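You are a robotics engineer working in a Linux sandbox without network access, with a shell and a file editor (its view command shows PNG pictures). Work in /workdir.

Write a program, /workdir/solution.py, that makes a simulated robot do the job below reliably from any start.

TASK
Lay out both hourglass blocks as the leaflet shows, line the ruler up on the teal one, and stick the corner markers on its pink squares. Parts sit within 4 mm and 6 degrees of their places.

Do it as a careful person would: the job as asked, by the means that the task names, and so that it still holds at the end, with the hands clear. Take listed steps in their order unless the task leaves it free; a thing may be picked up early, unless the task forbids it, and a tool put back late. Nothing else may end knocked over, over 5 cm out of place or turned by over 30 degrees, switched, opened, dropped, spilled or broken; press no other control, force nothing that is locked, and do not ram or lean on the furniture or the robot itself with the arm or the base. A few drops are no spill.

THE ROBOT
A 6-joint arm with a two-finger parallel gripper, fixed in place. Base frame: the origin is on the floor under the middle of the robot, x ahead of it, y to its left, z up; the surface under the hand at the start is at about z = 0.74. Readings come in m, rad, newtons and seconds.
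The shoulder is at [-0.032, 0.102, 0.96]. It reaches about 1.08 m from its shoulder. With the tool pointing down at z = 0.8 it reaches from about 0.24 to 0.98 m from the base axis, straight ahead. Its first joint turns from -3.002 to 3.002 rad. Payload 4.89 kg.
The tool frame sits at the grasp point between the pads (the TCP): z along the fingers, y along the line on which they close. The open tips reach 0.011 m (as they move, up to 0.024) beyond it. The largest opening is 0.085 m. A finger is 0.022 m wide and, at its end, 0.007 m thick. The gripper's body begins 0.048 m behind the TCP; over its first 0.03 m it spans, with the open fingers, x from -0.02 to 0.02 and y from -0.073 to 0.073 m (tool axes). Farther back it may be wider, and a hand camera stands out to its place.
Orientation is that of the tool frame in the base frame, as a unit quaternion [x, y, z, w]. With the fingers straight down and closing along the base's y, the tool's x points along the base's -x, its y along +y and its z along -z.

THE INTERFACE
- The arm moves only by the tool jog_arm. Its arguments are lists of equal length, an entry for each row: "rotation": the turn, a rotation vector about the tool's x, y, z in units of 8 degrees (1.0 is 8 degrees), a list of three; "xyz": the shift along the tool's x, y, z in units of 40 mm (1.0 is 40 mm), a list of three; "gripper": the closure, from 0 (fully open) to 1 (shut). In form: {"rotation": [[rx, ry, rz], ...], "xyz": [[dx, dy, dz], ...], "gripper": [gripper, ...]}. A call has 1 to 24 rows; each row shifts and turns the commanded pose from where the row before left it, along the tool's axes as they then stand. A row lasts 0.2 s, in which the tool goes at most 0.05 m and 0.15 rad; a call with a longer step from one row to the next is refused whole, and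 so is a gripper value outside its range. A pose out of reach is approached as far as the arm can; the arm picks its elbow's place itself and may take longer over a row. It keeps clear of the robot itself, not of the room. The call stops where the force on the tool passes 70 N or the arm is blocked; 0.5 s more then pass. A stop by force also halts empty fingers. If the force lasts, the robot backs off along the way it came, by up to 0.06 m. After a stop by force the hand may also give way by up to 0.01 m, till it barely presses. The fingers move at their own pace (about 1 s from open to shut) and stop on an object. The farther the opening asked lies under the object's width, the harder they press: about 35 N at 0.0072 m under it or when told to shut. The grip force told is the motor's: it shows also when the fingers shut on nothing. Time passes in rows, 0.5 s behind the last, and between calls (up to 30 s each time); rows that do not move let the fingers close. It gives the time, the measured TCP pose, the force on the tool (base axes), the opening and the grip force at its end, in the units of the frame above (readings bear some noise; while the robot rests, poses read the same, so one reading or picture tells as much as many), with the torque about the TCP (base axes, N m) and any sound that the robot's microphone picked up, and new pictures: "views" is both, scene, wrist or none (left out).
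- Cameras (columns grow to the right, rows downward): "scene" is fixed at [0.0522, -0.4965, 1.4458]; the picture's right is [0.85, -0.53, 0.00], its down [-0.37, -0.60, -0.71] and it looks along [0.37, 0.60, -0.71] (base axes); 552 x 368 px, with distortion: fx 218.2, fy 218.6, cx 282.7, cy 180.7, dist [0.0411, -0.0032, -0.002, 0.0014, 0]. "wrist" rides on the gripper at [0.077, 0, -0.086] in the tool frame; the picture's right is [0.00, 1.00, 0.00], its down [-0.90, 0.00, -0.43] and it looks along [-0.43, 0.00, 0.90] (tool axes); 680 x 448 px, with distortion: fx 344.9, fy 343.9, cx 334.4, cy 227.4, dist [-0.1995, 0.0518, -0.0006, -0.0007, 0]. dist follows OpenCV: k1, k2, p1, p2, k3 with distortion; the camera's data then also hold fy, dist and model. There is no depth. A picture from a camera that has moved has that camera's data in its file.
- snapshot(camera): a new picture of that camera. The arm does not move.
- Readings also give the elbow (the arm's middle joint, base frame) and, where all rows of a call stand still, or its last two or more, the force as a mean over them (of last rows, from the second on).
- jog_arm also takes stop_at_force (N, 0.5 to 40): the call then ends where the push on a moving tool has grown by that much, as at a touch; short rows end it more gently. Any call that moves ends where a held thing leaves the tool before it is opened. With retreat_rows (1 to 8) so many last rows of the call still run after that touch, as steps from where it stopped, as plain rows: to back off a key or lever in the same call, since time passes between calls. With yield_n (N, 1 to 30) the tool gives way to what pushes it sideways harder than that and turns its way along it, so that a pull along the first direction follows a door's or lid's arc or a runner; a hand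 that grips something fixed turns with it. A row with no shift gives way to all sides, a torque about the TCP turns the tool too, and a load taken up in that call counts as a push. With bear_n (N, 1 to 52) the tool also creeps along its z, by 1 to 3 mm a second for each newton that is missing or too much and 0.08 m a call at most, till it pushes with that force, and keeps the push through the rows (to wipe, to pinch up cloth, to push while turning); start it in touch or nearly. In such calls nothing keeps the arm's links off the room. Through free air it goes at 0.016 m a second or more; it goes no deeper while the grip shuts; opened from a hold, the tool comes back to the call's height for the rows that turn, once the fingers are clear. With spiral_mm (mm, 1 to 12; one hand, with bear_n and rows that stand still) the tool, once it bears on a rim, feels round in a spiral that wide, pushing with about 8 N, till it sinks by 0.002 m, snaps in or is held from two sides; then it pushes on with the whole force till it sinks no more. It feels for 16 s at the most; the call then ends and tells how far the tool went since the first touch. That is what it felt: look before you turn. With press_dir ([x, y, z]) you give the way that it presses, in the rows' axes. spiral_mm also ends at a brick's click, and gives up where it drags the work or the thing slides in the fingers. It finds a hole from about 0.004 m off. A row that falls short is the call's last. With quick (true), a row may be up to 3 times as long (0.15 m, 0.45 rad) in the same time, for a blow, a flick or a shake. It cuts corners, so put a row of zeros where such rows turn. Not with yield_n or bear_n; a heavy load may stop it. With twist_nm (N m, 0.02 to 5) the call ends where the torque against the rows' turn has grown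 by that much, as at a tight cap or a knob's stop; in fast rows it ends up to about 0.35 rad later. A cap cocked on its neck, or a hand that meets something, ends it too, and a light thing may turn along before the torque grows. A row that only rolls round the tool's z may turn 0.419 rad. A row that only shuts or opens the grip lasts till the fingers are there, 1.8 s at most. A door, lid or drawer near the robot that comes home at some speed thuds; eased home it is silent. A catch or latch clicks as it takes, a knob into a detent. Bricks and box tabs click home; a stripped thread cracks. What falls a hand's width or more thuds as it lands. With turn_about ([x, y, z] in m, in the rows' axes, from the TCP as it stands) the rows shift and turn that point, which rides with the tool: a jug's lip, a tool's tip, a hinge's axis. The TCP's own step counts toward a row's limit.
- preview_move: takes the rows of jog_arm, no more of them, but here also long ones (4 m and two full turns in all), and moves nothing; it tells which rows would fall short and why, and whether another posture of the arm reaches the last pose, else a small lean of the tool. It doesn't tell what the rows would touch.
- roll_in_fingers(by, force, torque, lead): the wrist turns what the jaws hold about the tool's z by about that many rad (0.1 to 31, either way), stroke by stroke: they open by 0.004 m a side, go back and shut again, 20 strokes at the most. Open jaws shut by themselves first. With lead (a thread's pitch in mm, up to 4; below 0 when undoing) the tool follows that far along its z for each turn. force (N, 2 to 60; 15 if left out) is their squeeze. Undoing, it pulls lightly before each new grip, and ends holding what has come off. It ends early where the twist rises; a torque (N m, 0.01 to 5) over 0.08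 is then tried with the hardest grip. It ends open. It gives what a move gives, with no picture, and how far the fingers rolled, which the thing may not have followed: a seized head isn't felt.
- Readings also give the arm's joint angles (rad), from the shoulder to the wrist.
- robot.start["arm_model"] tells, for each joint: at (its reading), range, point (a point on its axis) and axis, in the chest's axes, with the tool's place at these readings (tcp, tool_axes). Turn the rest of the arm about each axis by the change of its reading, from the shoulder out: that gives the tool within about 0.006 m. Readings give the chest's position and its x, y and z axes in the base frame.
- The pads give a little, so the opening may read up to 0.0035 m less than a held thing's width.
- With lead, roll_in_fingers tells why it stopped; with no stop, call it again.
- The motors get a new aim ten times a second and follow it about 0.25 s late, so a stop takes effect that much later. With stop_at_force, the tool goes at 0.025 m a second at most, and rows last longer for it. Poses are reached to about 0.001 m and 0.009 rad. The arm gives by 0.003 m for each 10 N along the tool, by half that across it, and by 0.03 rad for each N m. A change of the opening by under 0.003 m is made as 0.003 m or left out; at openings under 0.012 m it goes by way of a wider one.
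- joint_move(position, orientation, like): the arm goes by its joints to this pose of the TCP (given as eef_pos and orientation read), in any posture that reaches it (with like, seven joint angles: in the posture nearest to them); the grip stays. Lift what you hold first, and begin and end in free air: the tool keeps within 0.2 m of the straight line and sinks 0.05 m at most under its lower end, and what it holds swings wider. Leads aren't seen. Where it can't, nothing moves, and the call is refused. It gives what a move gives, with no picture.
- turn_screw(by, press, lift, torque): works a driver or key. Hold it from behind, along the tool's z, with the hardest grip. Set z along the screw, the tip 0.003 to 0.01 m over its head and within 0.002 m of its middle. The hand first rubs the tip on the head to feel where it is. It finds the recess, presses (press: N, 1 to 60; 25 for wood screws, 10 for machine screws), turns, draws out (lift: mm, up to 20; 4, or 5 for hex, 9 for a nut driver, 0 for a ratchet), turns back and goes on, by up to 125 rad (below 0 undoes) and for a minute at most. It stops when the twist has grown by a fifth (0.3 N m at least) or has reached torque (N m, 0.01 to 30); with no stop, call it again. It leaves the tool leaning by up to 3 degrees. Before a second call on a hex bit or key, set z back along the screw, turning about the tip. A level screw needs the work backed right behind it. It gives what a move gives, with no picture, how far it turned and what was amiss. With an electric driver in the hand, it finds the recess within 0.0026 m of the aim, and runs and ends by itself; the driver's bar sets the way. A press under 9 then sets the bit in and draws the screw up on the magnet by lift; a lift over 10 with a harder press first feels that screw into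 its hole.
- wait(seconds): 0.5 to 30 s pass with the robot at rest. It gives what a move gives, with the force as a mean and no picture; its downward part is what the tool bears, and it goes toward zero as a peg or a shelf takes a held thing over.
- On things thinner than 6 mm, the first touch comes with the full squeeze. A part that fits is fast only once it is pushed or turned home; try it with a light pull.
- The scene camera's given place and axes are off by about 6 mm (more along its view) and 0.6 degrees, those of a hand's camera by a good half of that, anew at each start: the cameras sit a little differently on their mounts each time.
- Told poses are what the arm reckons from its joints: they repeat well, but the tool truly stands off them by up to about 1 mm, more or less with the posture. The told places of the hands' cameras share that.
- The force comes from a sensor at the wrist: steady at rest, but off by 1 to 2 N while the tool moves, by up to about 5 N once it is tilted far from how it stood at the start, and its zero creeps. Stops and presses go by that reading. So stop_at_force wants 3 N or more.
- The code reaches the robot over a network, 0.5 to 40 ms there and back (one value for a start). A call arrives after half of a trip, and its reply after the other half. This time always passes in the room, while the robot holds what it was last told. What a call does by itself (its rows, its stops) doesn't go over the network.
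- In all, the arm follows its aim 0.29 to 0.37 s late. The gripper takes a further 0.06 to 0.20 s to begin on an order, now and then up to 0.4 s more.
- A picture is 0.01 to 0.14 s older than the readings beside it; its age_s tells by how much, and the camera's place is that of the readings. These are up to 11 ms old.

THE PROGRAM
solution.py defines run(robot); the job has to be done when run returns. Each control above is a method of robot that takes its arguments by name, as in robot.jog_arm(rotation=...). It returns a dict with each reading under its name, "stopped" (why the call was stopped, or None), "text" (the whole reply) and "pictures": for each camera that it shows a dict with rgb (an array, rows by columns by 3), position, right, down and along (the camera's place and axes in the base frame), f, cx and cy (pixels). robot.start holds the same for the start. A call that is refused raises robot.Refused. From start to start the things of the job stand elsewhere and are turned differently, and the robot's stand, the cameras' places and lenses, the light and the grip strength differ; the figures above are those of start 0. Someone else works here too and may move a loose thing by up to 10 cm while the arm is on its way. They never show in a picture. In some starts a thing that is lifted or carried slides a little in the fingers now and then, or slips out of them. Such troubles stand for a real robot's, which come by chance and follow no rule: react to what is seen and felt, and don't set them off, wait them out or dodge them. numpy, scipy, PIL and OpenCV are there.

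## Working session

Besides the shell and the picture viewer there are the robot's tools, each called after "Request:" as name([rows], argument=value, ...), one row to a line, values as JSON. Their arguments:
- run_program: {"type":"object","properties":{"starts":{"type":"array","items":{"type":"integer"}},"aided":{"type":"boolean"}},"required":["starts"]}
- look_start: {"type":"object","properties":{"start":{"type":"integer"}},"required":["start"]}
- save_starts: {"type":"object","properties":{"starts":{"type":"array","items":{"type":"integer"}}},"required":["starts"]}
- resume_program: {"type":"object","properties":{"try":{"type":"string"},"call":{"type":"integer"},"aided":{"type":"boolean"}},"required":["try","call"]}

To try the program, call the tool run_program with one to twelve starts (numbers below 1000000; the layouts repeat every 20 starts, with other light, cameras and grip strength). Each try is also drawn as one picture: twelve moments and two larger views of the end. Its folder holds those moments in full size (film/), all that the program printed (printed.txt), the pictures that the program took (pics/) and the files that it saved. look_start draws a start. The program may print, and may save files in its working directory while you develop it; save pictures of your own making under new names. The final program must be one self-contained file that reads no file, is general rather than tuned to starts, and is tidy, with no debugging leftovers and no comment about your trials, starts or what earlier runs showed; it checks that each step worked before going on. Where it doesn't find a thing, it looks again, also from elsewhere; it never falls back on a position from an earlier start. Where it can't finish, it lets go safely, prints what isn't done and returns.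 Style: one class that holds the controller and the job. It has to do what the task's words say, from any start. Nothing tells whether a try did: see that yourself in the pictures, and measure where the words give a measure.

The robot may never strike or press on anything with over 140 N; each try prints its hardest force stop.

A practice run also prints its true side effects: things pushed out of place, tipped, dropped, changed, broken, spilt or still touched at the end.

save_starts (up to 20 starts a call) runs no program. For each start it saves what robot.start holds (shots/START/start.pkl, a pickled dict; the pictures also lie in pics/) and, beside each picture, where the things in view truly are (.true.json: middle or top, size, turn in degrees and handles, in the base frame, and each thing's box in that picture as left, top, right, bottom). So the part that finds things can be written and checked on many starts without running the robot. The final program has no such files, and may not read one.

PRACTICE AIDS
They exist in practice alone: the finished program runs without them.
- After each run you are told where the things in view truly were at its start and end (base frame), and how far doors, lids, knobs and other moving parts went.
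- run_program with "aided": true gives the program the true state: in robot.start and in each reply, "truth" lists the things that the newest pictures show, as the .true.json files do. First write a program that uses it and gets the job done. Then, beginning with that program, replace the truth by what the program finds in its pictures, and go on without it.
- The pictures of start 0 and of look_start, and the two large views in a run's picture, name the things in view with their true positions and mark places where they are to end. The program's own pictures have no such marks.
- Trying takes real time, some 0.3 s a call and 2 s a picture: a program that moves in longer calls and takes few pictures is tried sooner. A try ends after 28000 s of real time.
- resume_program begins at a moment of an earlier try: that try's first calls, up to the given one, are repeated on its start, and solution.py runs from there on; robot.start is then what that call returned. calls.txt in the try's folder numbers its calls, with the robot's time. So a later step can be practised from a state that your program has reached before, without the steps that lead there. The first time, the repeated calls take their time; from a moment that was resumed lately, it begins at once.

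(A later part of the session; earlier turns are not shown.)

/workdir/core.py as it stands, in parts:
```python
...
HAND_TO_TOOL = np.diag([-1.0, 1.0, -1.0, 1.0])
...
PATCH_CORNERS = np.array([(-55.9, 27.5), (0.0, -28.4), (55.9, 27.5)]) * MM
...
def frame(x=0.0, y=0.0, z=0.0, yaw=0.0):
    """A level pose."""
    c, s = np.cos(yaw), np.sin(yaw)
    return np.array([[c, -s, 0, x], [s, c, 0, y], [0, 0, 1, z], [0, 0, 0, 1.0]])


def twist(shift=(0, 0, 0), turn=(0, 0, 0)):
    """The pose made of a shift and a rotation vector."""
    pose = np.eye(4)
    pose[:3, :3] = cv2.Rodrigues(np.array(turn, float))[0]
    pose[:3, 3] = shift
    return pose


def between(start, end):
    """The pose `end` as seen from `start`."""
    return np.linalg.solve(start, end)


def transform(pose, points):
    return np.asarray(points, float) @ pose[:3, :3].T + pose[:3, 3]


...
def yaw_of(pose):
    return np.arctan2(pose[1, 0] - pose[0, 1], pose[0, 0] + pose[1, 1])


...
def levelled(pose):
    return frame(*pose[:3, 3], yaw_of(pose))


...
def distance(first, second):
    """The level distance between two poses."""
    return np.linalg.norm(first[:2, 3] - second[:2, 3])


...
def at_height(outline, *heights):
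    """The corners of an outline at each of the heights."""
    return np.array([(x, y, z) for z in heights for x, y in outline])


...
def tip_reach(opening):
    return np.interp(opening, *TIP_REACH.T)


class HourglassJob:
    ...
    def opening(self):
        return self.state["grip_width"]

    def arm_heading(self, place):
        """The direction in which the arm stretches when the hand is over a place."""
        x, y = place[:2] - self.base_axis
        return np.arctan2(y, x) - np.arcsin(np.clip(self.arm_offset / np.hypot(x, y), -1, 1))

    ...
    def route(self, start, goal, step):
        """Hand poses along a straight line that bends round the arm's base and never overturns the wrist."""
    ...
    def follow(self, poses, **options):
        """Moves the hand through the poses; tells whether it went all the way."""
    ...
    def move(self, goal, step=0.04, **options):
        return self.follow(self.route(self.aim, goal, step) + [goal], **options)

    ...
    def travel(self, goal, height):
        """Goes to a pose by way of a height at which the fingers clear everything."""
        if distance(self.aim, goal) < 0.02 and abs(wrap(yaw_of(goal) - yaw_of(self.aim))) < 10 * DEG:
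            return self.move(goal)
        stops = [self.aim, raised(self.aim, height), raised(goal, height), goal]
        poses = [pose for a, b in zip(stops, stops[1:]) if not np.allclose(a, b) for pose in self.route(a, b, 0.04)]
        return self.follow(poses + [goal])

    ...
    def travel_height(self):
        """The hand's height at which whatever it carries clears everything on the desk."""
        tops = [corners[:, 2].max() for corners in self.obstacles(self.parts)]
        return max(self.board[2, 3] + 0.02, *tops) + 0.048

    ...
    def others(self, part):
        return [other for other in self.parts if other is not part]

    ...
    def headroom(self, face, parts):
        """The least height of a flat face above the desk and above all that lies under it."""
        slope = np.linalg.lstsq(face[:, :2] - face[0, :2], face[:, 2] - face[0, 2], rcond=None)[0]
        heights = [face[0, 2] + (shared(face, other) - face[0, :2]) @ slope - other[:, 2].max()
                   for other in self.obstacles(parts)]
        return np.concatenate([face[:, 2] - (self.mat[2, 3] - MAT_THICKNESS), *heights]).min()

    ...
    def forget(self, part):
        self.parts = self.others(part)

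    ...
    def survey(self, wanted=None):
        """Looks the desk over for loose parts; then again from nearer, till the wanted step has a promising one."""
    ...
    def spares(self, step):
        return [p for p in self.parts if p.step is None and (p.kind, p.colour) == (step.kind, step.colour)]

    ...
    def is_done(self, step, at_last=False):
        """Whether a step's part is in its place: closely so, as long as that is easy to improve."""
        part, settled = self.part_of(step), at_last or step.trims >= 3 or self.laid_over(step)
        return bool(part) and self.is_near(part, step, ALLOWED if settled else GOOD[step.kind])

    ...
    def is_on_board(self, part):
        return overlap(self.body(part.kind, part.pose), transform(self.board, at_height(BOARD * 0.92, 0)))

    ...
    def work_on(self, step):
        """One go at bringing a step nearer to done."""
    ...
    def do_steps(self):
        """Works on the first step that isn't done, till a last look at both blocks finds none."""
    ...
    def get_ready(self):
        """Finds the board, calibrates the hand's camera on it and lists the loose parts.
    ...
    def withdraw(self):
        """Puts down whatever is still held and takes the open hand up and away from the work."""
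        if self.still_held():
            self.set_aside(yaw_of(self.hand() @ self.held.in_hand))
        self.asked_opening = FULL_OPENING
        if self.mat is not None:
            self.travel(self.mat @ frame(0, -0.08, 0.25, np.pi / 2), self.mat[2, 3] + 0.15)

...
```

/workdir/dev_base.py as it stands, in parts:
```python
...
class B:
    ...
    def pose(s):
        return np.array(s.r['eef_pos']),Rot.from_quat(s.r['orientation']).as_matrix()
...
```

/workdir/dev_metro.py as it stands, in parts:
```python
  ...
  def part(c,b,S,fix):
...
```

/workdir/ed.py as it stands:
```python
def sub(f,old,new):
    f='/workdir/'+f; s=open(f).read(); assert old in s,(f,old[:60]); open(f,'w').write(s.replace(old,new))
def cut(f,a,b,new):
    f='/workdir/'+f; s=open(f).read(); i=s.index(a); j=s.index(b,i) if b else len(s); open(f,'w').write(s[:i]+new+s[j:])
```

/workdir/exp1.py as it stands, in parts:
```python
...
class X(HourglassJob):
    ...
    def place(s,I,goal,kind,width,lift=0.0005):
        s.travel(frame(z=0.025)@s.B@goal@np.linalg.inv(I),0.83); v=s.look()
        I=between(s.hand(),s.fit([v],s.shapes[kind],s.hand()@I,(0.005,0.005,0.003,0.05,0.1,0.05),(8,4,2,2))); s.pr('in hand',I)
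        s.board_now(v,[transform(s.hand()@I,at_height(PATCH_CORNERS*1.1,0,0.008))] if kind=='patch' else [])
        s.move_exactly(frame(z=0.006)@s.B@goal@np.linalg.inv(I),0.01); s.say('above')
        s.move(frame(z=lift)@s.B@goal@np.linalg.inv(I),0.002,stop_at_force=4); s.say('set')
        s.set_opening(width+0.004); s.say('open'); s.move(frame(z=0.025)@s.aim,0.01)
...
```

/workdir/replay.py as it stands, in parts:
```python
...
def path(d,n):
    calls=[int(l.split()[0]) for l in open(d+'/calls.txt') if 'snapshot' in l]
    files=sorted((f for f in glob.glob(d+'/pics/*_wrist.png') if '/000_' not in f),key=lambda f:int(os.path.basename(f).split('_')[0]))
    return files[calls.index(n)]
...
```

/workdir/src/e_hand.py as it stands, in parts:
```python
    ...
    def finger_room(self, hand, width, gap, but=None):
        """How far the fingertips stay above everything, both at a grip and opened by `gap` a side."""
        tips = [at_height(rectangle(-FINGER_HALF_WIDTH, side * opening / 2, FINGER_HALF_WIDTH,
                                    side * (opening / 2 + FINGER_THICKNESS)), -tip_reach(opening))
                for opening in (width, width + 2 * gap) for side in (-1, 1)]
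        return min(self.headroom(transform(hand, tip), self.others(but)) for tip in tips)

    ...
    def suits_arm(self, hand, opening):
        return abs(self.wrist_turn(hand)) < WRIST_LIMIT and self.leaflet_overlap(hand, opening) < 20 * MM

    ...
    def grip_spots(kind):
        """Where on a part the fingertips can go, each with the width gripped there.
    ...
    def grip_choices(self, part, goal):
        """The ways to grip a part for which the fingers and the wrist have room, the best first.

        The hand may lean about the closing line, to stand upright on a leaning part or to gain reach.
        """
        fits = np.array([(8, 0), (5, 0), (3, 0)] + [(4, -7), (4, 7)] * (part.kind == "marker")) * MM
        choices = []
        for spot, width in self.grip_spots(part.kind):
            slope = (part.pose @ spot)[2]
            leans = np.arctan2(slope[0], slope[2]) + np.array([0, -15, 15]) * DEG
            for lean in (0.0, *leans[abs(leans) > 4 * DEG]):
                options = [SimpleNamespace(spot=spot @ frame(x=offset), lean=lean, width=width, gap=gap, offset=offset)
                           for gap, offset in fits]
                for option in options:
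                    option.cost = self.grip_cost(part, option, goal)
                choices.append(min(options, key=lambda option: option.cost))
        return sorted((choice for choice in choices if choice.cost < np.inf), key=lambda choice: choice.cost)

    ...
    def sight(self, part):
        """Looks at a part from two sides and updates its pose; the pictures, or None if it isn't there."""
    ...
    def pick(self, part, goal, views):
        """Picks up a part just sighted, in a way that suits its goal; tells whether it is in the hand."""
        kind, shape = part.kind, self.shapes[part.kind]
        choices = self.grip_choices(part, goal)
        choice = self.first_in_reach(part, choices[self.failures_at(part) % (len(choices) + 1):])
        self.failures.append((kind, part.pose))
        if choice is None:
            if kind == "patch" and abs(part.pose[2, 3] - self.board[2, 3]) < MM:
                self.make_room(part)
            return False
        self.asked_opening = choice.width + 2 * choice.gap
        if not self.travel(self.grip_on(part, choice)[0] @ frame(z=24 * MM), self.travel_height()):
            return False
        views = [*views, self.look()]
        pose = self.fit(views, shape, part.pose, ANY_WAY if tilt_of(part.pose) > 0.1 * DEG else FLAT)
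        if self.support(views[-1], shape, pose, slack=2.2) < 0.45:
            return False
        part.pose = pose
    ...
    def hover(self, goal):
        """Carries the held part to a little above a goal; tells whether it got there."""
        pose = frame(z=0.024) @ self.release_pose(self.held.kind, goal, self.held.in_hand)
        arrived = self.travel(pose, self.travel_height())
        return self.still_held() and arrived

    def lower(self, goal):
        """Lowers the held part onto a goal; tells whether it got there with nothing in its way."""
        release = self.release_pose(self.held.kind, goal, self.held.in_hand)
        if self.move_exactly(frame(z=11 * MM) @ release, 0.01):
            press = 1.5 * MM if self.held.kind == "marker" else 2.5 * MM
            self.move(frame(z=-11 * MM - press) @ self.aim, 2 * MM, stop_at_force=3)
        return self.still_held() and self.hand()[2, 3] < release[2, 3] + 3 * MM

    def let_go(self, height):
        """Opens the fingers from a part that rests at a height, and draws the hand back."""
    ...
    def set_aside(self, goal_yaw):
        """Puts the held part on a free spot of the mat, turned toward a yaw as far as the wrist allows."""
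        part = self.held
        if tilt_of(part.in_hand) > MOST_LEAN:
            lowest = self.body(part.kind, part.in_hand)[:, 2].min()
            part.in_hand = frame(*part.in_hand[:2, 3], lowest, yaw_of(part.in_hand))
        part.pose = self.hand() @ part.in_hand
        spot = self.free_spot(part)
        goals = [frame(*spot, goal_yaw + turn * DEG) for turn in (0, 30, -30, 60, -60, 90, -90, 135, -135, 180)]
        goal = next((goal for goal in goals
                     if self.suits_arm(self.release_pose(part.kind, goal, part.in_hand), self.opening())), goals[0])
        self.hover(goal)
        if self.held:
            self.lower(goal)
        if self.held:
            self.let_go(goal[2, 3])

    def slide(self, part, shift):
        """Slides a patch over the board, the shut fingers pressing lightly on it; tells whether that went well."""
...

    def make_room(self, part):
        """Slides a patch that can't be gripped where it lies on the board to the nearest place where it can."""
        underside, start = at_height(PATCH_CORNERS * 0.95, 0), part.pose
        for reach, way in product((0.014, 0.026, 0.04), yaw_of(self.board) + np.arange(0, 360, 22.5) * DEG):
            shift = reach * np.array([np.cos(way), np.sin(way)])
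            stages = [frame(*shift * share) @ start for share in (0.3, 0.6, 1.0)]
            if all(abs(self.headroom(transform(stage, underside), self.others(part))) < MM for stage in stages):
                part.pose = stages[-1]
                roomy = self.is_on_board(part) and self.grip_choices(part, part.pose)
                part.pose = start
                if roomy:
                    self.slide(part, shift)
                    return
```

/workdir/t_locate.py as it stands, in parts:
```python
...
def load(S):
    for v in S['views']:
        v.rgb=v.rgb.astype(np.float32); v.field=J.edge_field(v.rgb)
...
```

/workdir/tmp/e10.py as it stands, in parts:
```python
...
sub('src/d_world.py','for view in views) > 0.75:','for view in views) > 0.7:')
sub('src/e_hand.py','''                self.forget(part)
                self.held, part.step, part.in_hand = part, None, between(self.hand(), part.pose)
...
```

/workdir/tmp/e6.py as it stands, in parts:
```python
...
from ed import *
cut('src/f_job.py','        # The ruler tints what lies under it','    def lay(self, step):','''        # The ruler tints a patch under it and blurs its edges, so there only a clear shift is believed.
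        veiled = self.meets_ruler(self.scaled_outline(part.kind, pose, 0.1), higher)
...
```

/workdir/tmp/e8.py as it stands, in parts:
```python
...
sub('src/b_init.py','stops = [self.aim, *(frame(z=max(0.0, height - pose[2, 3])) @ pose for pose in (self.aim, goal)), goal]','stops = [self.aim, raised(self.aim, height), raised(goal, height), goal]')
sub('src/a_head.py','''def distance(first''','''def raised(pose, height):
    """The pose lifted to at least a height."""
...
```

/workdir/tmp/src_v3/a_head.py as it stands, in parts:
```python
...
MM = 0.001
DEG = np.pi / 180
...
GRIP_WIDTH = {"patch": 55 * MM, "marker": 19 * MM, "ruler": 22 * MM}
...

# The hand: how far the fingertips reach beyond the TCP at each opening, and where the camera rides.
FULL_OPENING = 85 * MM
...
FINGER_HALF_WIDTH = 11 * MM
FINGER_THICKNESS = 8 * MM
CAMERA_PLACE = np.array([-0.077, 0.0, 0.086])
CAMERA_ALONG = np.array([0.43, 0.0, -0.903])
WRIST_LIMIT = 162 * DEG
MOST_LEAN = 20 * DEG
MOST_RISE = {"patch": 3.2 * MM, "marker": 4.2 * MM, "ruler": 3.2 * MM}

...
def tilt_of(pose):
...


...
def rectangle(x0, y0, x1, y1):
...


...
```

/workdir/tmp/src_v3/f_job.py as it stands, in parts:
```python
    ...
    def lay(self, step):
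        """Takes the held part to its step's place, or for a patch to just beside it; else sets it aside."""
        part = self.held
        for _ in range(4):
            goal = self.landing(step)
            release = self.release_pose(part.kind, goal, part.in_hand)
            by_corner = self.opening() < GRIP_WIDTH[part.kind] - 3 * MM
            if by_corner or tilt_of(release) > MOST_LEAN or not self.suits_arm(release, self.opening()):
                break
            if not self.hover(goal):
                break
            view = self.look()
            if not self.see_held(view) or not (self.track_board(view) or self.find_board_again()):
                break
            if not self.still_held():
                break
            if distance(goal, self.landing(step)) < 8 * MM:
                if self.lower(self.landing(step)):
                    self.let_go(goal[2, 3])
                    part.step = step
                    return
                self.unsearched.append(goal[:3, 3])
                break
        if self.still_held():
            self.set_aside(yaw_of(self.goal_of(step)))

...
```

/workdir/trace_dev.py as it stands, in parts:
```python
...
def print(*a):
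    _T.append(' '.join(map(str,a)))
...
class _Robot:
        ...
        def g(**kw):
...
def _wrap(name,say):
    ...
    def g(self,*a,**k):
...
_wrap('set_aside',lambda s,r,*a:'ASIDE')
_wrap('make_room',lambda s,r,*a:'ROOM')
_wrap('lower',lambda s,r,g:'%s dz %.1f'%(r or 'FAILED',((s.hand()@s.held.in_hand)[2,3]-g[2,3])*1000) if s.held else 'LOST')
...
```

```bash
cd /workdir && awk '$1>=400 && $1<=505' runs/019_start323/trace.txt | grep -v -E "inspect|short" | cut -c1-130 | head -14; cat > tmp/e11.py <<'E'
import sys; sys.path.insert(0,'/workdir')
from ed import *
sub('src/a_head.py','MOST_LEAN = 20 * DEG\n','\n# How far the hand may lean when it lays a part, and how far the fingertips may stay above their usual depth.\nMOST_LEAN = {"patch": 20 * DEG, "marker": 10 * DEG, "ruler": 25 * DEG}\n')
sub('src/e_hand.py','if tilt_of(part.in_hand) > MOST_LEAN:','if tilt_of(part.in_hand) > MOST_LEAN[part.kind]:')
sub('src/f_job.py','by_corner = self.opening() < GRIP_WIDTH[part.kind] - 3 * MM','by_corner = abs(self.opening() - GRIP_WIDTH[part.kind]) > 3 * MM')
sub('src/f_job.py','tilt_of(release) > MOST_LEAN or','tilt_of(release) > MOST_LEAN[part.kind] or')
E
python3 tmp/e11.py; python3 build.py trace_dev.py
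```

```text
 405 #299 slide True [17.4 17. ]
 411 #312 sight pink ruler (975.1 142.6 747.7 y-47.1 t5.2)
 411 #320 first_in_reach CHOICE turn 90 lean -20 gap 8 off 0 w 22
 424 #327 pick True (975.1 142.6 747.8 y-47.1 t5.2) w 21.7 in hand (4.9 9.4 -39.1 y-90.1 t19.8)
 427 #329 see_held True (5.1 7.6 -39.1 y-90.1 t19.8) sup 0.81
 433 #333 lower True dz 0.6
 446 #344 sight white marker (319.0 516.8 748.0 y-32.5 t0.0)
 457 #352 pick True (319.0 516.8 748.0 y-32.5 t0.0) w 18.8 in hand (-0.3 -0.0 -25.7 y0.0 t0.1)
 460 #353 hover FAILED
 466 #359 scan SCAN w-m[-401,-210,-1] w-m[-363,-220,0] w-m[-107,-4,20]
 473 #365 sight white marker (600.7 358.9 768.0 y-44.3 t0.0)
 482 #372 pick True (600.6 358.9 768.0 y-44.3 t0.0) w 18.8 in hand (-0.2 -0.1 -25.6 y-0.0 t0.2)
 485 #374 see_held True (-0.1 -0.1 -25.6 y-0.0 t0.2) sup 1.00
 488 #376 lower True dz 0.1
```

```bash
cd /workdir && cat > tmp/e12.py <<'E'
import sys; sys.path.insert(0,'/workdir')
from ed import *
sub('src/e_hand.py','''        choices = []
        for spot, width in self.grip_spots(part.kind):''','''        for_reach, choices = np.array([0, -15, 15] + [-24, 24] * (part.kind == "ruler")) * DEG, []
        for spot, width in self.grip_spots(part.kind):''')
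sub('src/e_hand.py','np.arctan2(slope[0], slope[2]) + np.array([0, -15, 15]) * DEG','np.arctan2(slope[0], slope[2]) + for_reach')
E
python3 tmp/e12.py; cat > exp_far.py <<'E'
def _main(j):
    j.get_ready()
    r=next(p for p in j.parts if p.kind=='ruler'); v=j.sight(r)
    gc=j.grip_choices
    j.grip_choices=lambda p,g:[c for c in gc(p,g) if abs(c.lean)>22*DEG]
    out=r.pose[:2,3]-j.base_axis; out/=np.linalg.norm(out)
    goal=frame(*(out*0.065))@levelled(r.pose); goal[2,3]=j.mat[2,3]+0.001
    assert j.pick(r,goal,v)
    del j.grip_choices
    j.hover(goal); j.lower(goal); j.let_go(goal[2,3]); j.withdraw(); j.survey()
    for s in j.steps[8:9]: s.place[2,3]=0
    j.steps=j.steps[8:9]; j.do_steps(); j.withdraw()
E
python3 build.py trace_dev.py exp_far.py
```

```text
(no output)
```

Request:
run_program(starts=[10], aided=true)

```text
start 10: the program ran to its end; ended at 163 s after 166 calls; force stops 0; side effects: none; picture: runs/020_start10/film.png
truly, at the start (base frame, m): gridded layout board middle [0.68, 0.286, 0.756], turned -45.0 degrees; white triangle patch middle [0.536, 0.458, 0.752], turned 45.0 degrees; navy triangle patch middle [0.355, 0.434, 0.752], turned -135.0 degrees; white triangle patch middle [0.878, -0.104, 0.752], turned 1.0 degrees; navy triangle patch middle [0.483, 0.184, 0.752], turned -77.0 degrees; teal triangle patch middle [0.471, 0.644, 0.752], turned 100.0 degrees; white triangle patch middle [0.71, -0.001, 0.752], turned 58.0 degrees; teal triangle patch middle [0.398, 0.339, 0.752], turned 130.0 degrees; white triangle patch middle [0.585, 0.116, 0.752], turned 30.0 degrees; knobbed square ruler middle [0.969, 0.107, 0.761], turned 27.0 degrees; white corner marker middle [0.298, 0.491, 0.752],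 turned 48.0 degrees; white corner marker middle [0.45, 0.517, 0.752], turned 158.0 degrees; brown project board middle [0.641, 0.247, 0.744], turned -45.0 degrees
truly, at the end (base frame, m): gridded layout board middle [0.68, 0.286, 0.756], turned -45.0 degrees; white triangle patch middle [0.536, 0.458, 0.752], turned 45.0 degrees; navy triangle patch middle [0.355, 0.434, 0.752], turned -135.0 degrees; white triangle patch middle [0.878, -0.104, 0.752], turned 1.0 degrees; navy triangle patch middle [0.483, 0.184, 0.752], turned -77.0 degrees; teal triangle patch middle [0.471, 0.644, 0.752], turned 100.0 degrees; white triangle patch middle [0.71, -0.001, 0.752], turned 58.0 degrees; teal triangle patch middle [0.398, 0.339, 0.752], turned 130.0 degrees; white triangle patch middle [0.585, 0.116, 0.752], turned 30.0 degrees; knobbed square ruler middle [0.733, 0.225, 0.775], turned -45.0 degrees; white corner marker middle [0.298, 0.491, 0.752], turned 48.0 degrees; white corner marker middle [0.378, 0.588, 0.749], turned -41.0 degrees; white corner marker middle [0.45, 0.517, 0.752], turned 158.0 degrees; brown project board middle [0.641, 0.247, 0.744], turned -45.0 degrees; hourglass blocks leaflet middle [0.805, 0.52, 0.873], turned -50.0 degrees
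```

```bash
cd /workdir && grep -v -E "short|survey" runs/020_start10/trace.txt | cut -c1-140 | head -24
```

```text
   3 #3 find_board (677.7 290.1 756.8 y-44.8 t0.0)
  19 #18 calibrate True (679.7 286.8 760.1 y-45.2 t0.0) mount [-1.8 -0.  -3.3]
  35 #32 get_ready mat (679.7 286.8 748.1 y-45.3 t0.0)
  42 #42 sight pink ruler (970.1 107.3 748.1 y27.1 t0.0)
  42 #44 first_in_reach CHOICE turn -45 lean -24 gap 8 off 0 w 22
  52 #51 pick True (970.0 107.0 748.1 y27.1 t0.0) w 21.5 in hand (-16.5 1.1 -29.8 y44.7 t24.0)
  57 #54 lower True dz -1.1
  88 #84 sight pink ruler (1034.8 113.7 747.5 y26.9 t3.6)
  88 #102 first_in_reach CHOICE turn 0 lean -27 gap 8 off 0 w 22
 100 #109 pick True (1035.1 113.7 747.0 y26.9 t3.5) w 21.5 in hand (-13.6 8.5 -31.5 y0.1 t27.6)
 108 #114 lower True dz -2.4
 111 #116 set_aside ASIDE
 115 #122 sight pink ruler (880.9 59.5 748.1 y-44.2 t0.0)
 126 #132 pick True (880.9 59.3 748.1 y-44.2 t0.0) w 21.5 in hand (0.5 12.3 -36.1 y-45.0 t0.3)
   STOPPED 133 stopped in row 5: the held thing left the tool; the commanded pose is now the measured one [-0.7, -0.2, 0.0]
 128 #133 hover FAILED
 130 #136 scan SCAN w-p[-222,19,-3] w-p[52,-186,-2] t-p[-236,-164,-3] n-p[-69,-211,1] w-p[224,-181,-1] w-p[416,-135,0] n-p[-334,-126,3] t-p[
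 136 #142 sight pink ruler (841.2 101.5 748.1 y-45.6 t0.0)
 145 #150 pick True (841.3 101.4 748.1 y-45.6 t0.0) w 21.5 in hand (-0.4 12.8 -35.8 y-45.4 t0.3)
 147 #152 see_held True (0.1 11.2 -35.8 y-45.4 t0.3) sup 0.73
 151 #154 lower True dz 1.5
 156 #159 inspect 0:-0.6,-0.5,0.4 B(679.8 287.2 760.1 y-45.2 t0.0)
 158 #162 inspect  B(679.3 286.3 760.1 y-45.3 t0.0)
 161 #165 inspect 0:-0.5,-0.6,0.4 B(680.0 287.0 760.1 y-45.3 t0.0)
```

```bash
cd /workdir && cat > tmp/e13.py <<'E'
import sys; sys.path.insert(0,'/workdir')
from ed import *
sub('src/e_hand.py','''            if kind == "patch" and abs(part.pose[2, 3] - self.board[2, 3]) < MM:
                self.make_room(part)
''','''            if kind == "patch" and not self.slide_clear(part):
                self.nudge(part)
''')
cut('src/e_hand.py','    def make_room(',None,'''    def slide_clear(self, part):
        """Slides a patch on the board to the nearest place where it can be gripped; tells whether that was done."""
        underside, start = at_height(PATCH_CORNERS * 0.95, 0), part.pose
        if abs(start[2, 3] - self.board[2, 3]) > MM:
            return False
        for reach, way in product((0.014, 0.026, 0.04), yaw_of(self.board) + np.arange(0, 360, 22.5) * DEG):
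            shift = reach * np.array([np.cos(way), np.sin(way)])
            stages = [frame(*shift * share) @ start for share in (0.3, 0.6, 1.0)]
            if all(abs(self.headroom(transform(stage, underside), self.others(part))) < MM for stage in stages):
                part.pose = stages[-1]
                roomy = self.is_on_board(part) and self.grip_choices(part, part.pose)
                part.pose = start
                if roomy:
                    return self.slide(part, shift)
        return False

    def nudge(self, part):
        """Turns a patch away from what lies along its long side, by pushing beside its apex with the shut fingers."""
        for side in sorted((-1, 1), key=lambda side: -side * between(part.pose, self.board)[0, 3]):
            places = transform(levelled(part.pose), [(side * x * MM, y * MM, tip_reach(0) + 2 * MM)
                                                     for x, y in ((34, -22), (15, -26), (-5, -32))])
            stages = [frame(*place, self.arm_heading(place)) for place in places]
            if all(self.finger_room(stage, 0, 0, part) > MM and self.suits_arm(stage, 0) for stage in stages):
                self.asked_opening = 0.0
                if self.travel(frame(z=0.015) @ stages[0], self.travel_height()):
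                    if self.move(stages[0], 3 * MM, stop_at_force=4):
                        self.follow(self.route(stages[0], stages[1], 3 * MM) + self.route(*stages[1:], 3 * MM),
                                    stop_at_force=4)
                    self.move(frame(z=0.03) @ self.aim, 0.01)
                self.forget(part)
                self.unsearched.append(part.pose[:3, 3])
                return

''')
sub('trace_dev.py',"_wrap('make_room',lambda s,r,*a:'ROOM')","_wrap('slide_clear',lambda s,r,*a:'ROOM %s'%r)\n_wrap('nudge',lambda s,r,*a:'ROOM')")
E
python3 tmp/e13.py; cat > exp_hem.py <<'E'
def _main(j):
    j.get_ready()
    for st,place in ((j.steps[0],frame(-0.02,-0.09-0.0275-0.012,-0.012)),(j.steps[1],frame(0.05,-0.09-0.0275-0.012,-0.012))):
        goal=j.board@place
        p=min(j.spares(st),key=lambda p:min((c.cost for c in j.grip_choices(p,goal)),default=99)); j.asked_opening=0.07; v=j.sight(p)
        if not (v and j.pick(p,goal,v) and j.hover(goal) and j.lower(goal)): continue
        j.let_go(goal[2,3])
        a=goal@frame(0,-0.045,tip_reach(0)+0.002,np.pi/2); j.asked_opening=0
        j.travel(frame(z=0.02)@a,j.travel_height()); j.move(a,0.003,stop_at_force=4); j.move(a@frame(x=0.0195),0.002,stop_at_force=3); j.move(frame(z=0.03)@j.aim,0.01)
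        j.parts=[q for q in j.parts if q is p or q.step or q.colour!=p.colour]; keep=j.spares
        j.spares=lambda s:[q for q in keep(s) if distance(q.pose,goal)<0.12]
        for _ in range(7):
            if j.is_done(st): break
            j.work_on(st)
        del j.spares
    j.withdraw()
E
python3 build.py trace_dev.py exp_hem.py
```

```text
(no output)
```

Request:
run_program(starts=[0], aided=true)

```text
start 0: the program ran to its end; ended at 90 s after 69 calls; force stops 0; side effects: none; picture: runs/021_start0/film.png
truly, at the start (base frame, m): gridded layout board middle [0.573, 0.322, 0.756], turned -45.0 degrees; white triangle patch middle [0.43, 0.494, 0.752], turned 45.0 degrees; navy triangle patch middle [0.169, 0.478, 0.752], turned 117.0 degrees; white triangle patch middle [0.731, -0.08, 0.752], turned 57.0 degrees; navy triangle patch middle [0.395, 0.21, 0.752], turned -69.0 degrees; teal triangle patch middle [0.364, 0.56, 0.752], turned 45.0 degrees; white triangle patch middle [0.653, 0.038, 0.752], turned -152.0 degrees; teal triangle patch middle [0.31, 0.36, 0.752], turned 104.0 degrees; white triangle patch middle [0.506, 0.134, 0.752], turned -108.0 degrees; knobbed square ruler middle [0.834, 0.111, 0.761], turned 76.0 degrees; white corner marker middle [0.35, 0.462, 0.752], turned 117.0 degrees; white corner marker middle [0.377, 0.658, 0.752], turned -144.0 degrees; white corner marker middle [0.28, 0.632, 0.749], turned -45.0 degrees; brown project board middle [0.535, 0.283, 0.744], turned -45.0 degrees; hourglass blocks leaflet middle [0.735, 0.512, 0.873], turned -45.0 degrees
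truly, at the end (base frame, m): gridded layout board middle [0.573, 0.322, 0.756], turned -45.0 degrees; white triangle patch middle [0.43, 0.494, 0.752], turned 45.0 degrees; navy triangle patch middle [0.169, 0.478, 0.752], turned 117.0 degrees; white triangle patch middle [0.731, -0.08, 0.752], turned 57.0 degrees; navy triangle patch middle [0.468, 0.244, 0.752], turned -45.0 degrees; teal triangle patch middle [0.364, 0.56, 0.752], turned 45.0 degrees; white triangle patch middle [0.616, 0.074, 0.752], turned -45.0 degrees; teal triangle patch middle [0.31, 0.36, 0.752], turned 104.0 degrees; white triangle patch middle [0.506, 0.134, 0.752], turned -108.0 degrees; knobbed square ruler middle [0.834, 0.111, 0.761], turned 76.0 degrees; white corner marker middle [0.35, 0.462, 0.752], turned 117.0 degrees; white corner marker middle [0.377, 0.658, 0.752], turned -144.0 degrees; white corner marker middle [0.28, 0.632, 0.749], turned -45.0 degrees; brown project board middle [0.535, 0.283, 0.744], turned -45.0 degrees; hourglass blocks leaflet middle [0.735, 0.512, 0.873], turned -45.0 degrees
```

```bash
cd /workdir && grep -v -E "short|survey" runs/021_start0/trace.txt | cut -c1-140 | tail -12
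```

```text
   3 #3 find_board (570.0 320.1 760.4 y-45.3 t0.0)
  19 #18 calibrate True (573.8 321.7 760.1 y-45.2 t0.0) mount [-3.4  0.7  1.7]
  32 #27 get_ready mat (573.7 321.6 748.1 y-45.2 t0.0)
  38 #33 sight navy patch (394.8 210.3 748.1 y-69.4 t0.0)
  48 #40 pick True (394.6 210.4 748.1 y-69.4 t0.0) w 55.2 in hand (-0.5 -0.5 -20.5 y-0.1 t0.1)
  53 #43 lower FAILED dz 4.8
  58 #49 sight white patch (652.5 38.3 748.1 y-151.9 t0.0)
  68 #57 pick True (652.9 38.1 748.1 y-151.9 t0.0) w 55.2 in hand (-0.3 0.5 -21.0 y179.7 t0.1)
  78 #63 lower FAILED dz 8.0
  83 #66 lower True dz 0.1
  86 #68 set_aside ASIDE
cpu 9 s, pictures 15
```

```bash
cd /workdir && python3 - <<'E'
from replay import *
from core import *
st,L=pickle.load(open('runs/021_start0/log.pkl','rb'))
B=frame(0.5735,0.322,0.76,-45.1*DEG)
for n in (41,42,43,44,61,62,63,64):
    k,kw,o=L[n-1]
    if k=='jog_arm':
        h=between(B,twist(o['eef_pos'],Rotation.from_quat(o['orientation']).as_rotvec())@HAND_TO_TOOL)
        print(n,len(kw['xyz']),(h[:3,3]*1000).round(1),round(yaw_of(h)/DEG),o['ft_force'],o['wrist_torque'],o['grip_width'],(o['stopped'] or '')[:30])
I=cv2.imread(path('runs/021_start0',[n for n,(k,_,_) in enumerate(L,1) if k=='snapshot' and n<40][-1]))
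cv2.imwrite('tmp/a.png',cv2.resize(np.clip(I[230:448,120:560]*2.0,0,255).astype(np.uint8),None,fx=2,fy=2,interpolation=cv2.INTER_CUBIC))
E
```

```text
41 7 [ -19.  -128.7   32.1] 0 [0.1, -0.1, -0.4] [0.02, 0.02, 0.02] 0.0552 
42 3 [ -19.1 -128.9   19.4] 0 [-0.2, 0.1, 0.3] [-0.01, -0.03, 0.04] 0.0552 
43 8 [ -19.2 -129.4   13.4] 0 [0.0, -0.2, -0.2] [0.04, 0.01, 0.01] 0.0552 stopped in row 5: the force on
61 2 [  49.4 -129.9   20.6] -179 [-0.2, 0.0, -0.4] [0.0, -0.02, 0.0] 0.0552 
62 2 [  49.4 -128.8   19.7] -180 [0.2, -0.4, -0.5] [0.07, 0.02, 0.02] 0.0552 
63 8 [  49.9 -128.7   17.1] -180 [-0.2, -0.1, 0.4] [-0.01, -0.04, 0.01] 0.0552 stopped in row 4: the force on
64 8 [ 205.3 -145.    33.3] -180 [0.1, 0.1, 0.0] [0.0, 0.02, 0.02] 0.0552 
```

View /workdir/tmp/a.png

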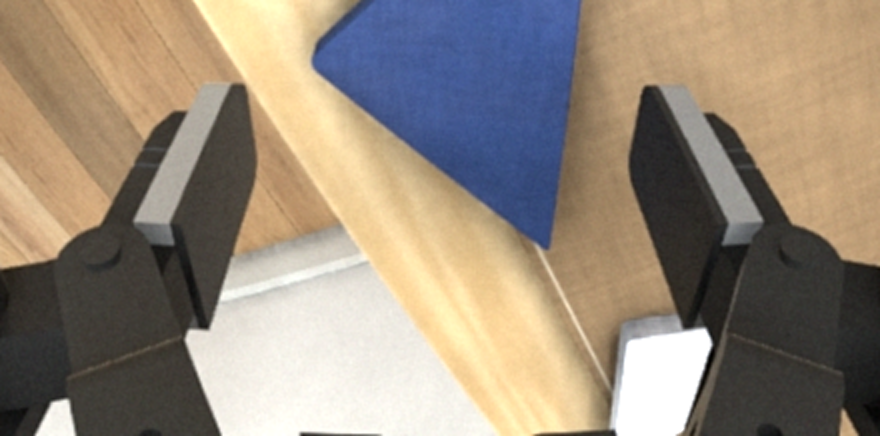

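```bash
cd /workdir && cat > tmp/e14.py <<'E'
import sys; sys.path.insert(0,'/workdir')
from ed import *
sub('src/a_head.py','FINGER_THICKNESS = 8 * MM\n','FINGER_THICKNESS = 8 * MM\nFINGER_TIERS = ((FINGER_HALF_WIDTH, FINGER_THICKNESS, 0.0), (8 * MM, 12.5 * MM, 2.5 * MM))\n')
sub('src/a_head.py','# The hand: how far the fingertips reach beyond the TCP at each opening, and where the camera rides.','''# The hand: how far the fingertips reach beyond the TCP at each opening; the half width, thickness and
# height over the tip of a pad and of its backing; and where the camera rides.''')
cut('src/e_hand.py','        tips = [at_height(rectangle(-FINGER_HALF_WIDTH','        return min(self.headroom(transform(hand, tip)','''        tips = [at_height(rectangle(-half, side * opening / 2, half, side * (opening / 2 + thickness)),
                          height - tip_reach(opening))
                for opening, side, (half, thickness, height) in product((width, width + 2 * gap), (-1, 1), FINGER_TIERS)]
''')
sub('exp_hem.py','-0.0275-0.012,','-0.0275-0.017,')
sub('exp_hem.py','frame(0,-0.045,','frame(0,-0.047,')
sub('exp_hem.py','frame(x=0.0195)','frame(x=0.025)')
E
python3 tmp/e14.py; python3 build.py trace_dev.py exp_hem.py
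```

```text
(no output)
```

Request:
run_program(starts=[0], aided=true)

```text
start 0: the program ran to its end; ended at 193 s after 157 calls; force stops 0; side effects: none; picture: runs/022_start0/film.png
truly, at the start (base frame, m): gridded layout board middle [0.573, 0.322, 0.756], turned -45.0 degrees; white triangle patch middle [0.43, 0.494, 0.752], turned 45.0 degrees; navy triangle patch middle [0.169, 0.478, 0.752], turned 117.0 degrees; white triangle patch middle [0.731, -0.08, 0.752], turned 57.0 degrees; navy triangle patch middle [0.395, 0.21, 0.752], turned -69.0 degrees; teal triangle patch middle [0.364, 0.56, 0.752], turned 45.0 degrees; white triangle patch middle [0.653, 0.038, 0.752], turned -152.0 degrees; teal triangle patch middle [0.31, 0.36, 0.752], turned 104.0 degrees; white triangle patch middle [0.506, 0.134, 0.752], turned -108.0 degrees; knobbed square ruler middle [0.834, 0.111, 0.761], turned 76.0 degrees; white corner marker middle [0.35, 0.462, 0.752], turned 117.0 degrees; white corner marker middle [0.377, 0.658, 0.752], turned -144.0 degrees; white corner marker middle [0.28, 0.632, 0.749], turned -45.0 degrees; brown project board middle [0.535, 0.283, 0.744], turned -45.0 degrees; hourglass blocks leaflet middle [0.735, 0.512, 0.873], turned -45.0 degrees
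truly, at the end (base frame, m): gridded layout board middle [0.574, 0.322, 0.756], turned -45.0 degrees; white triangle patch middle [0.458, 0.501, 0.752], turned 39.0 degrees; navy triangle patch middle [0.169, 0.478, 0.752], turned 117.0 degrees; white triangle patch middle [0.731, -0.08, 0.752], turned 57.0 degrees; navy triangle patch middle [0.403, 0.327, 0.752], turned -45.0 degrees; teal triangle patch middle [0.364, 0.56, 0.752], turned 45.0 degrees; white triangle patch middle [0.653, 0.038, 0.752], turned -152.0 degrees; teal triangle patch middle [0.31, 0.36, 0.752], turned 104.0 degrees; white triangle patch middle [0.506, 0.134, 0.752], turned -108.0 degrees; knobbed square ruler middle [0.834, 0.111, 0.761], turned 76.0 degrees; white corner marker middle [0.35, 0.462, 0.752], turned 117.0 degrees; white corner marker middle [0.377, 0.658, 0.752], turned -144.0 degrees; white corner marker middle [0.28, 0.632, 0.749], turned -45.0 degrees; brown project board middle [0.535, 0.283, 0.744], turned -45.0 degrees; hourglass blocks leaflet middle [0.735, 0.512, 0.873], turned -45.0 degrees
```

```bash
cd /workdir && grep -v -E "short|survey|scan" runs/022_start0/trace.txt | cut -c1-100 | tail -19; python3 - <<'E'
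from replay import *
from core import *
st,L=pickle.load(open('runs/022_start0/log.pkl','rb'))
B=frame(0.5735,0.322,0.76,-45.1*DEG)
for n in range(50,66):
    k,kw,o=L[n-1]
    if k=='jog_arm' and o['grip_width']<0.01:
        h=between(B,twist(o['eef_pos'],Rotation.from_quat(o['orientation']).as_rotvec())@HAND_TO_TOOL)
        print(n,len(kw['xyz']),(h[:3,3]*1000).round(1),round(yaw_of(h)/DEG),o['ft_force'],(o['stopped'] or '')[:30])
E
```

```text
 120 #98 sight navy patch (446.3 282.6 747.9 y-45.3 t0.0)
 120 #98 slide_clear ROOM False
 129 #102 nudge ROOM
 129 #102 pick FAILED (446.3 282.6 747.9 y-45.3 t0.0) w 0.0
 136 #111 sight navy patch (435.9 293.3 747.9 y-45.3 t0.0)
 136 #111 slide_clear ROOM False
 146 #115 nudge ROOM
 146 #115 pick FAILED (435.9 293.3 747.9 y-45.3 t0.0) w 0.0
 152 #124 sight navy patch (425.1 304.3 747.9 y-45.4 t0.0)
 152 #124 slide_clear ROOM False
 162 #128 nudge ROOM
 162 #128 pick FAILED (425.1 304.3 747.9 y-45.4 t0.0) w 0.0
 168 #137 sight navy patch (414.0 315.5 747.9 y-45.5 t0.0)
 168 #137 slide_clear ROOM False
 177 #141 nudge ROOM
 177 #141 pick FAILED (414.0 315.5 747.9 y-45.5 t0.0) w 0.0
 188 #153 sight white patch (429.8 493.6 747.9 y44.7 t0.0)
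 190 #156 pick FAILED (429.8 493.6 747.9 y44.7 t0.0) w 70.8
cpu 23 s, pictures 38
50 5 [ -20.3 -156.9   43.2] 90 [-0.2, 0.1, -1.0] 
57 6 [  14.  -140.3   28.9] 55 [0.2, 0.1, -0.2] 
58 7 [  14.  -140.1   14. ] 55 [0.1, -0.1, -0.4] 
59 14 [ -25.1 -150.7   14.1] 59 [0.4, -0.2, -0.5] 
60 5 [ -25.  -150.6   44.3] 59 [-0.5, 0.2, -0.4] 
62 7 [-20.2 -86.2 188.4] 90 [0.1, 0.4, -0.9] 
```

```bash
cd /workdir && cat > tmp/e15.py <<'E'
import sys; sys.path.insert(0,'/workdir')
from ed import *
cut('src/e_hand.py','    def nudge(',None,'''    def nudge(self, part):
        """Pushes a patch along what hems its long side in, toward the board's front or its nearer end."""
        behind_board = between(part.pose, self.board @ frame(y=0.2))
        for side in np.array([1, -1]) * np.sign(behind_board[0, 3]):
            places = transform(levelled(part.pose), [(side * x, -0.01, tip_reach(0) + 2 * MM) for x in (0.048, -0.025)])
            start, end = (frame(*place, self.arm_heading(places[0])) for place in places)
            if all(self.finger_room(pose, 0, 0, part) > MM and self.suits_arm(pose, 0) for pose in (start, end)):
                self.asked_opening = 0.0
                if self.travel(frame(z=0.015) @ start, self.travel_height()):
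                    if self.move(start, 3 * MM, stop_at_force=4):
                        self.move(end, 4 * MM, stop_at_force=4)
                    self.move(frame(z=0.03) @ self.aim, 0.01)
                self.forget(part)
                self.unsearched.append(places[1])
                return

''')
sub('exp_hem.py','distance(q.pose,goal)<0.12','distance(q.pose,goal)<0.25')
sub('exp_hem.py',"(j.steps[1],frame(0.05,-0.09-0.0275-0.017,-0.012))","(j.steps[1],frame(0.165+0.0275+0.017,-0.02,-0.012,np.pi/2))")
sub('exp_hem.py',"    j.get_ready()\n","    j.get_ready()\n    r=next(p for p in j.parts if p.kind=='ruler'); v=j.sight(r); g=j.mat@frame(0.36,-0.01,0,0)@frame(yaw=yaw_of(between(j.mat,r.pose)))\n    j.pick(r,g,v) and j.hover(g) and j.lower(g) and j.let_go(g[2,3])\n")
E
python3 tmp/e15.py; python3 build.py trace_dev.py exp_hem.py
```

```text
(no output)
```

Request:
run_program(starts=[0], aided=true)

```text
start 0: the program ran to its end; ended at 366 s after 307 calls; force stops 0; side effects: none; picture: runs/023_start0/film.png
truly, at the start (base frame, m): gridded layout board middle [0.573, 0.322, 0.756], turned -45.0 degrees; white triangle patch middle [0.43, 0.494, 0.752], turned 45.0 degrees; navy triangle patch middle [0.169, 0.478, 0.752], turned 117.0 degrees; white triangle patch middle [0.731, -0.08, 0.752], turned 57.0 degrees; navy triangle patch middle [0.395, 0.21, 0.752], turned -69.0 degrees; teal triangle patch middle [0.364, 0.56, 0.752], turned 45.0 degrees; white triangle patch middle [0.653, 0.038, 0.752], turned -152.0 degrees; teal triangle patch middle [0.31, 0.36, 0.752], turned 104.0 degrees; white triangle patch middle [0.506, 0.134, 0.752], turned -108.0 degrees; knobbed square ruler middle [0.834, 0.111, 0.761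], turned 76.0 degrees; white corner marker middle [0.35, 0.462, 0.752], turned 117.0 degrees; white corner marker middle [0.377, 0.658, 0.752], turned -144.0 degrees; white corner marker middle [0.28, 0.632, 0.749], turned -45.0 degrees; brown project board middle [0.535, 0.283, 0.744], turned -45.0 degrees; hourglass blocks leaflet middle [0.735, 0.512, 0.873], turned -45.0 degrees
truly, at the end (base frame, m): gridded layout board middle [0.575, 0.325, 0.756], turned -46.0 degrees; white triangle patch middle [0.435, 0.523, 0.752], turned 42.0 degrees; navy triangle patch middle [0.169, 0.478, 0.752], turned 117.0 degrees; white triangle patch middle [0.731, -0.08, 0.752], turned 57.0 degrees; navy triangle patch middle [0.267, 0.475, 0.752], turned 46.0 degrees; teal triangle patch middle [0.364, 0.56, 0.752], turned 45.0 degrees; white triangle patch middle [0.653, 0.038, 0.752], turned -152.0 degrees; teal triangle patch middle [0.31, 0.36, 0.752], turned 104.0 degrees; white triangle patch middle [0.506, 0.134, 0.752], turned -108.0 degrees; knobbed square ruler middle [0.82, 0.06, 0.761], turned 76.0 degrees; white corner marker middle [0.35, 0.462, 0.752], turned 117.0 degrees; white corner marker middle [0.377, 0.658, 0.752], turned -144.0 degrees; white corner marker middle [0.28, 0.632, 0.749], turned -45.0 degrees; brown project board middle [0.535, 0.283, 0.744], turned -45.0 degrees; hourglass blocks leaflet middle [0.735, 0.512, 0.873], turned -45.0 degrees
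```

```bash
cd /workdir && grep -v -E "short|survey|scan" runs/023_start0/trace.txt | head -150; ls runs | tail -5; wc -l src/*.py
```

```text
   3 #3 find_board (569.9 320.1 760.6 y-45.3 t0.0)
  19 #18 calibrate True (573.8 321.8 760.0 y-45.3 t0.0) mount [-3.3  0.7  1.8]
  31 #27 get_ready mat (573.7 321.7 748.0 y-45.2 t0.0)
  39 #33 sight pink ruler (833.8 111.3 748.0 y75.5 t0.0)
  48 #40 pick True (833.8 111.2 748.0 y75.5 t0.0) w 21.6 in hand (-9.4 -8.7 -36.3 y90.0 t0.3)
  54 #44 lower True dz -0.1
  62 #52 sight navy patch (394.9 210.7 748.0 y-69.5 t0.0)
  75 #62 pick True (394.9 210.8 748.0 y-69.5 t0.0) w 55.2 in hand (0.5 -0.2 -21.3 y-0.0 t0.1)
  80 #65 lower True dz 0.1
  98 #77 sight navy patch (475.4 253.0 748.0 y-45.7 t0.0)
  98 #77 slide_clear ROOM False
 106 #81 nudge ROOM
 106 #81 pick FAILED (475.4 253.0 748.0 y-45.7 t0.0) w 0.0
 114 #93 sight navy patch (468.1 263.2 748.0 y-45.6 t0.0)
 114 #93 slide_clear ROOM False
 122 #97 nudge ROOM
 122 #97 pick FAILED (468.1 263.2 748.0 y-45.6 t0.0) w 0.0
 166 #138 follow MISS [-2.  -2.9 -1.3]
 169 #142 follow MISS [-1.9 -3.  -0.7]
 178 #152 sight navy patch (465.6 266.3 748.0 y-45.5 t0.0)
 178 #152 slide_clear ROOM False
 186 #156 nudge ROOM
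 186 #156 pick FAILED (465.6 266.3 748.0 y-45.5 t0.0) w 0.0
 241 #211 sight navy patch (456.9 274.9 747.6 y-45.7 t0.7)
 241 #211 slide_clear ROOM False
 253 #215 nudge ROOM
 253 #215 pick FAILED (456.9 274.9 747.6 y-45.7 t0.7) w 0.0
 262 #227 sight navy patch (415.8 318.6 748.0 y-45.8 t0.0)
 262 #227 slide_clear ROOM False
 273 #231 nudge ROOM
 273 #231 pick FAILED (415.8 318.6 748.0 y-45.8 t0.0) w 0.0
 281 #243 sight navy patch (373.1 364.4 748.0 y-48.3 t0.0)
 281 #244 first_in_reach CHOICE turn -23 lean 0 gap 8 off 0 w 30
 292 #251 pick True (373.0 364.5 748.0 y-48.4 t0.0) w 30.0 in hand (37.1 -4.0 -24.7 y22.3 t0.1)
 301 #255 lower True dz 0.4
 303 #257 set_aside ASIDE
 360 #303 sight white patch (429.8 493.7 748.0 y44.7 t0.0)
 363 #306 pick FAILED (429.8 493.7 748.0 y44.7 t0.0) w 70.0
cpu 70 s, pictures 82
019_start339
020_start10
021_start0
022_start0
023_start0
  163 src/a_head.py
  153 src/b_init.py
  380 src/c_vision.py
  214 src/d_world.py
  265 src/e_hand.py
  221 src/f_job.py
 1396 total
```

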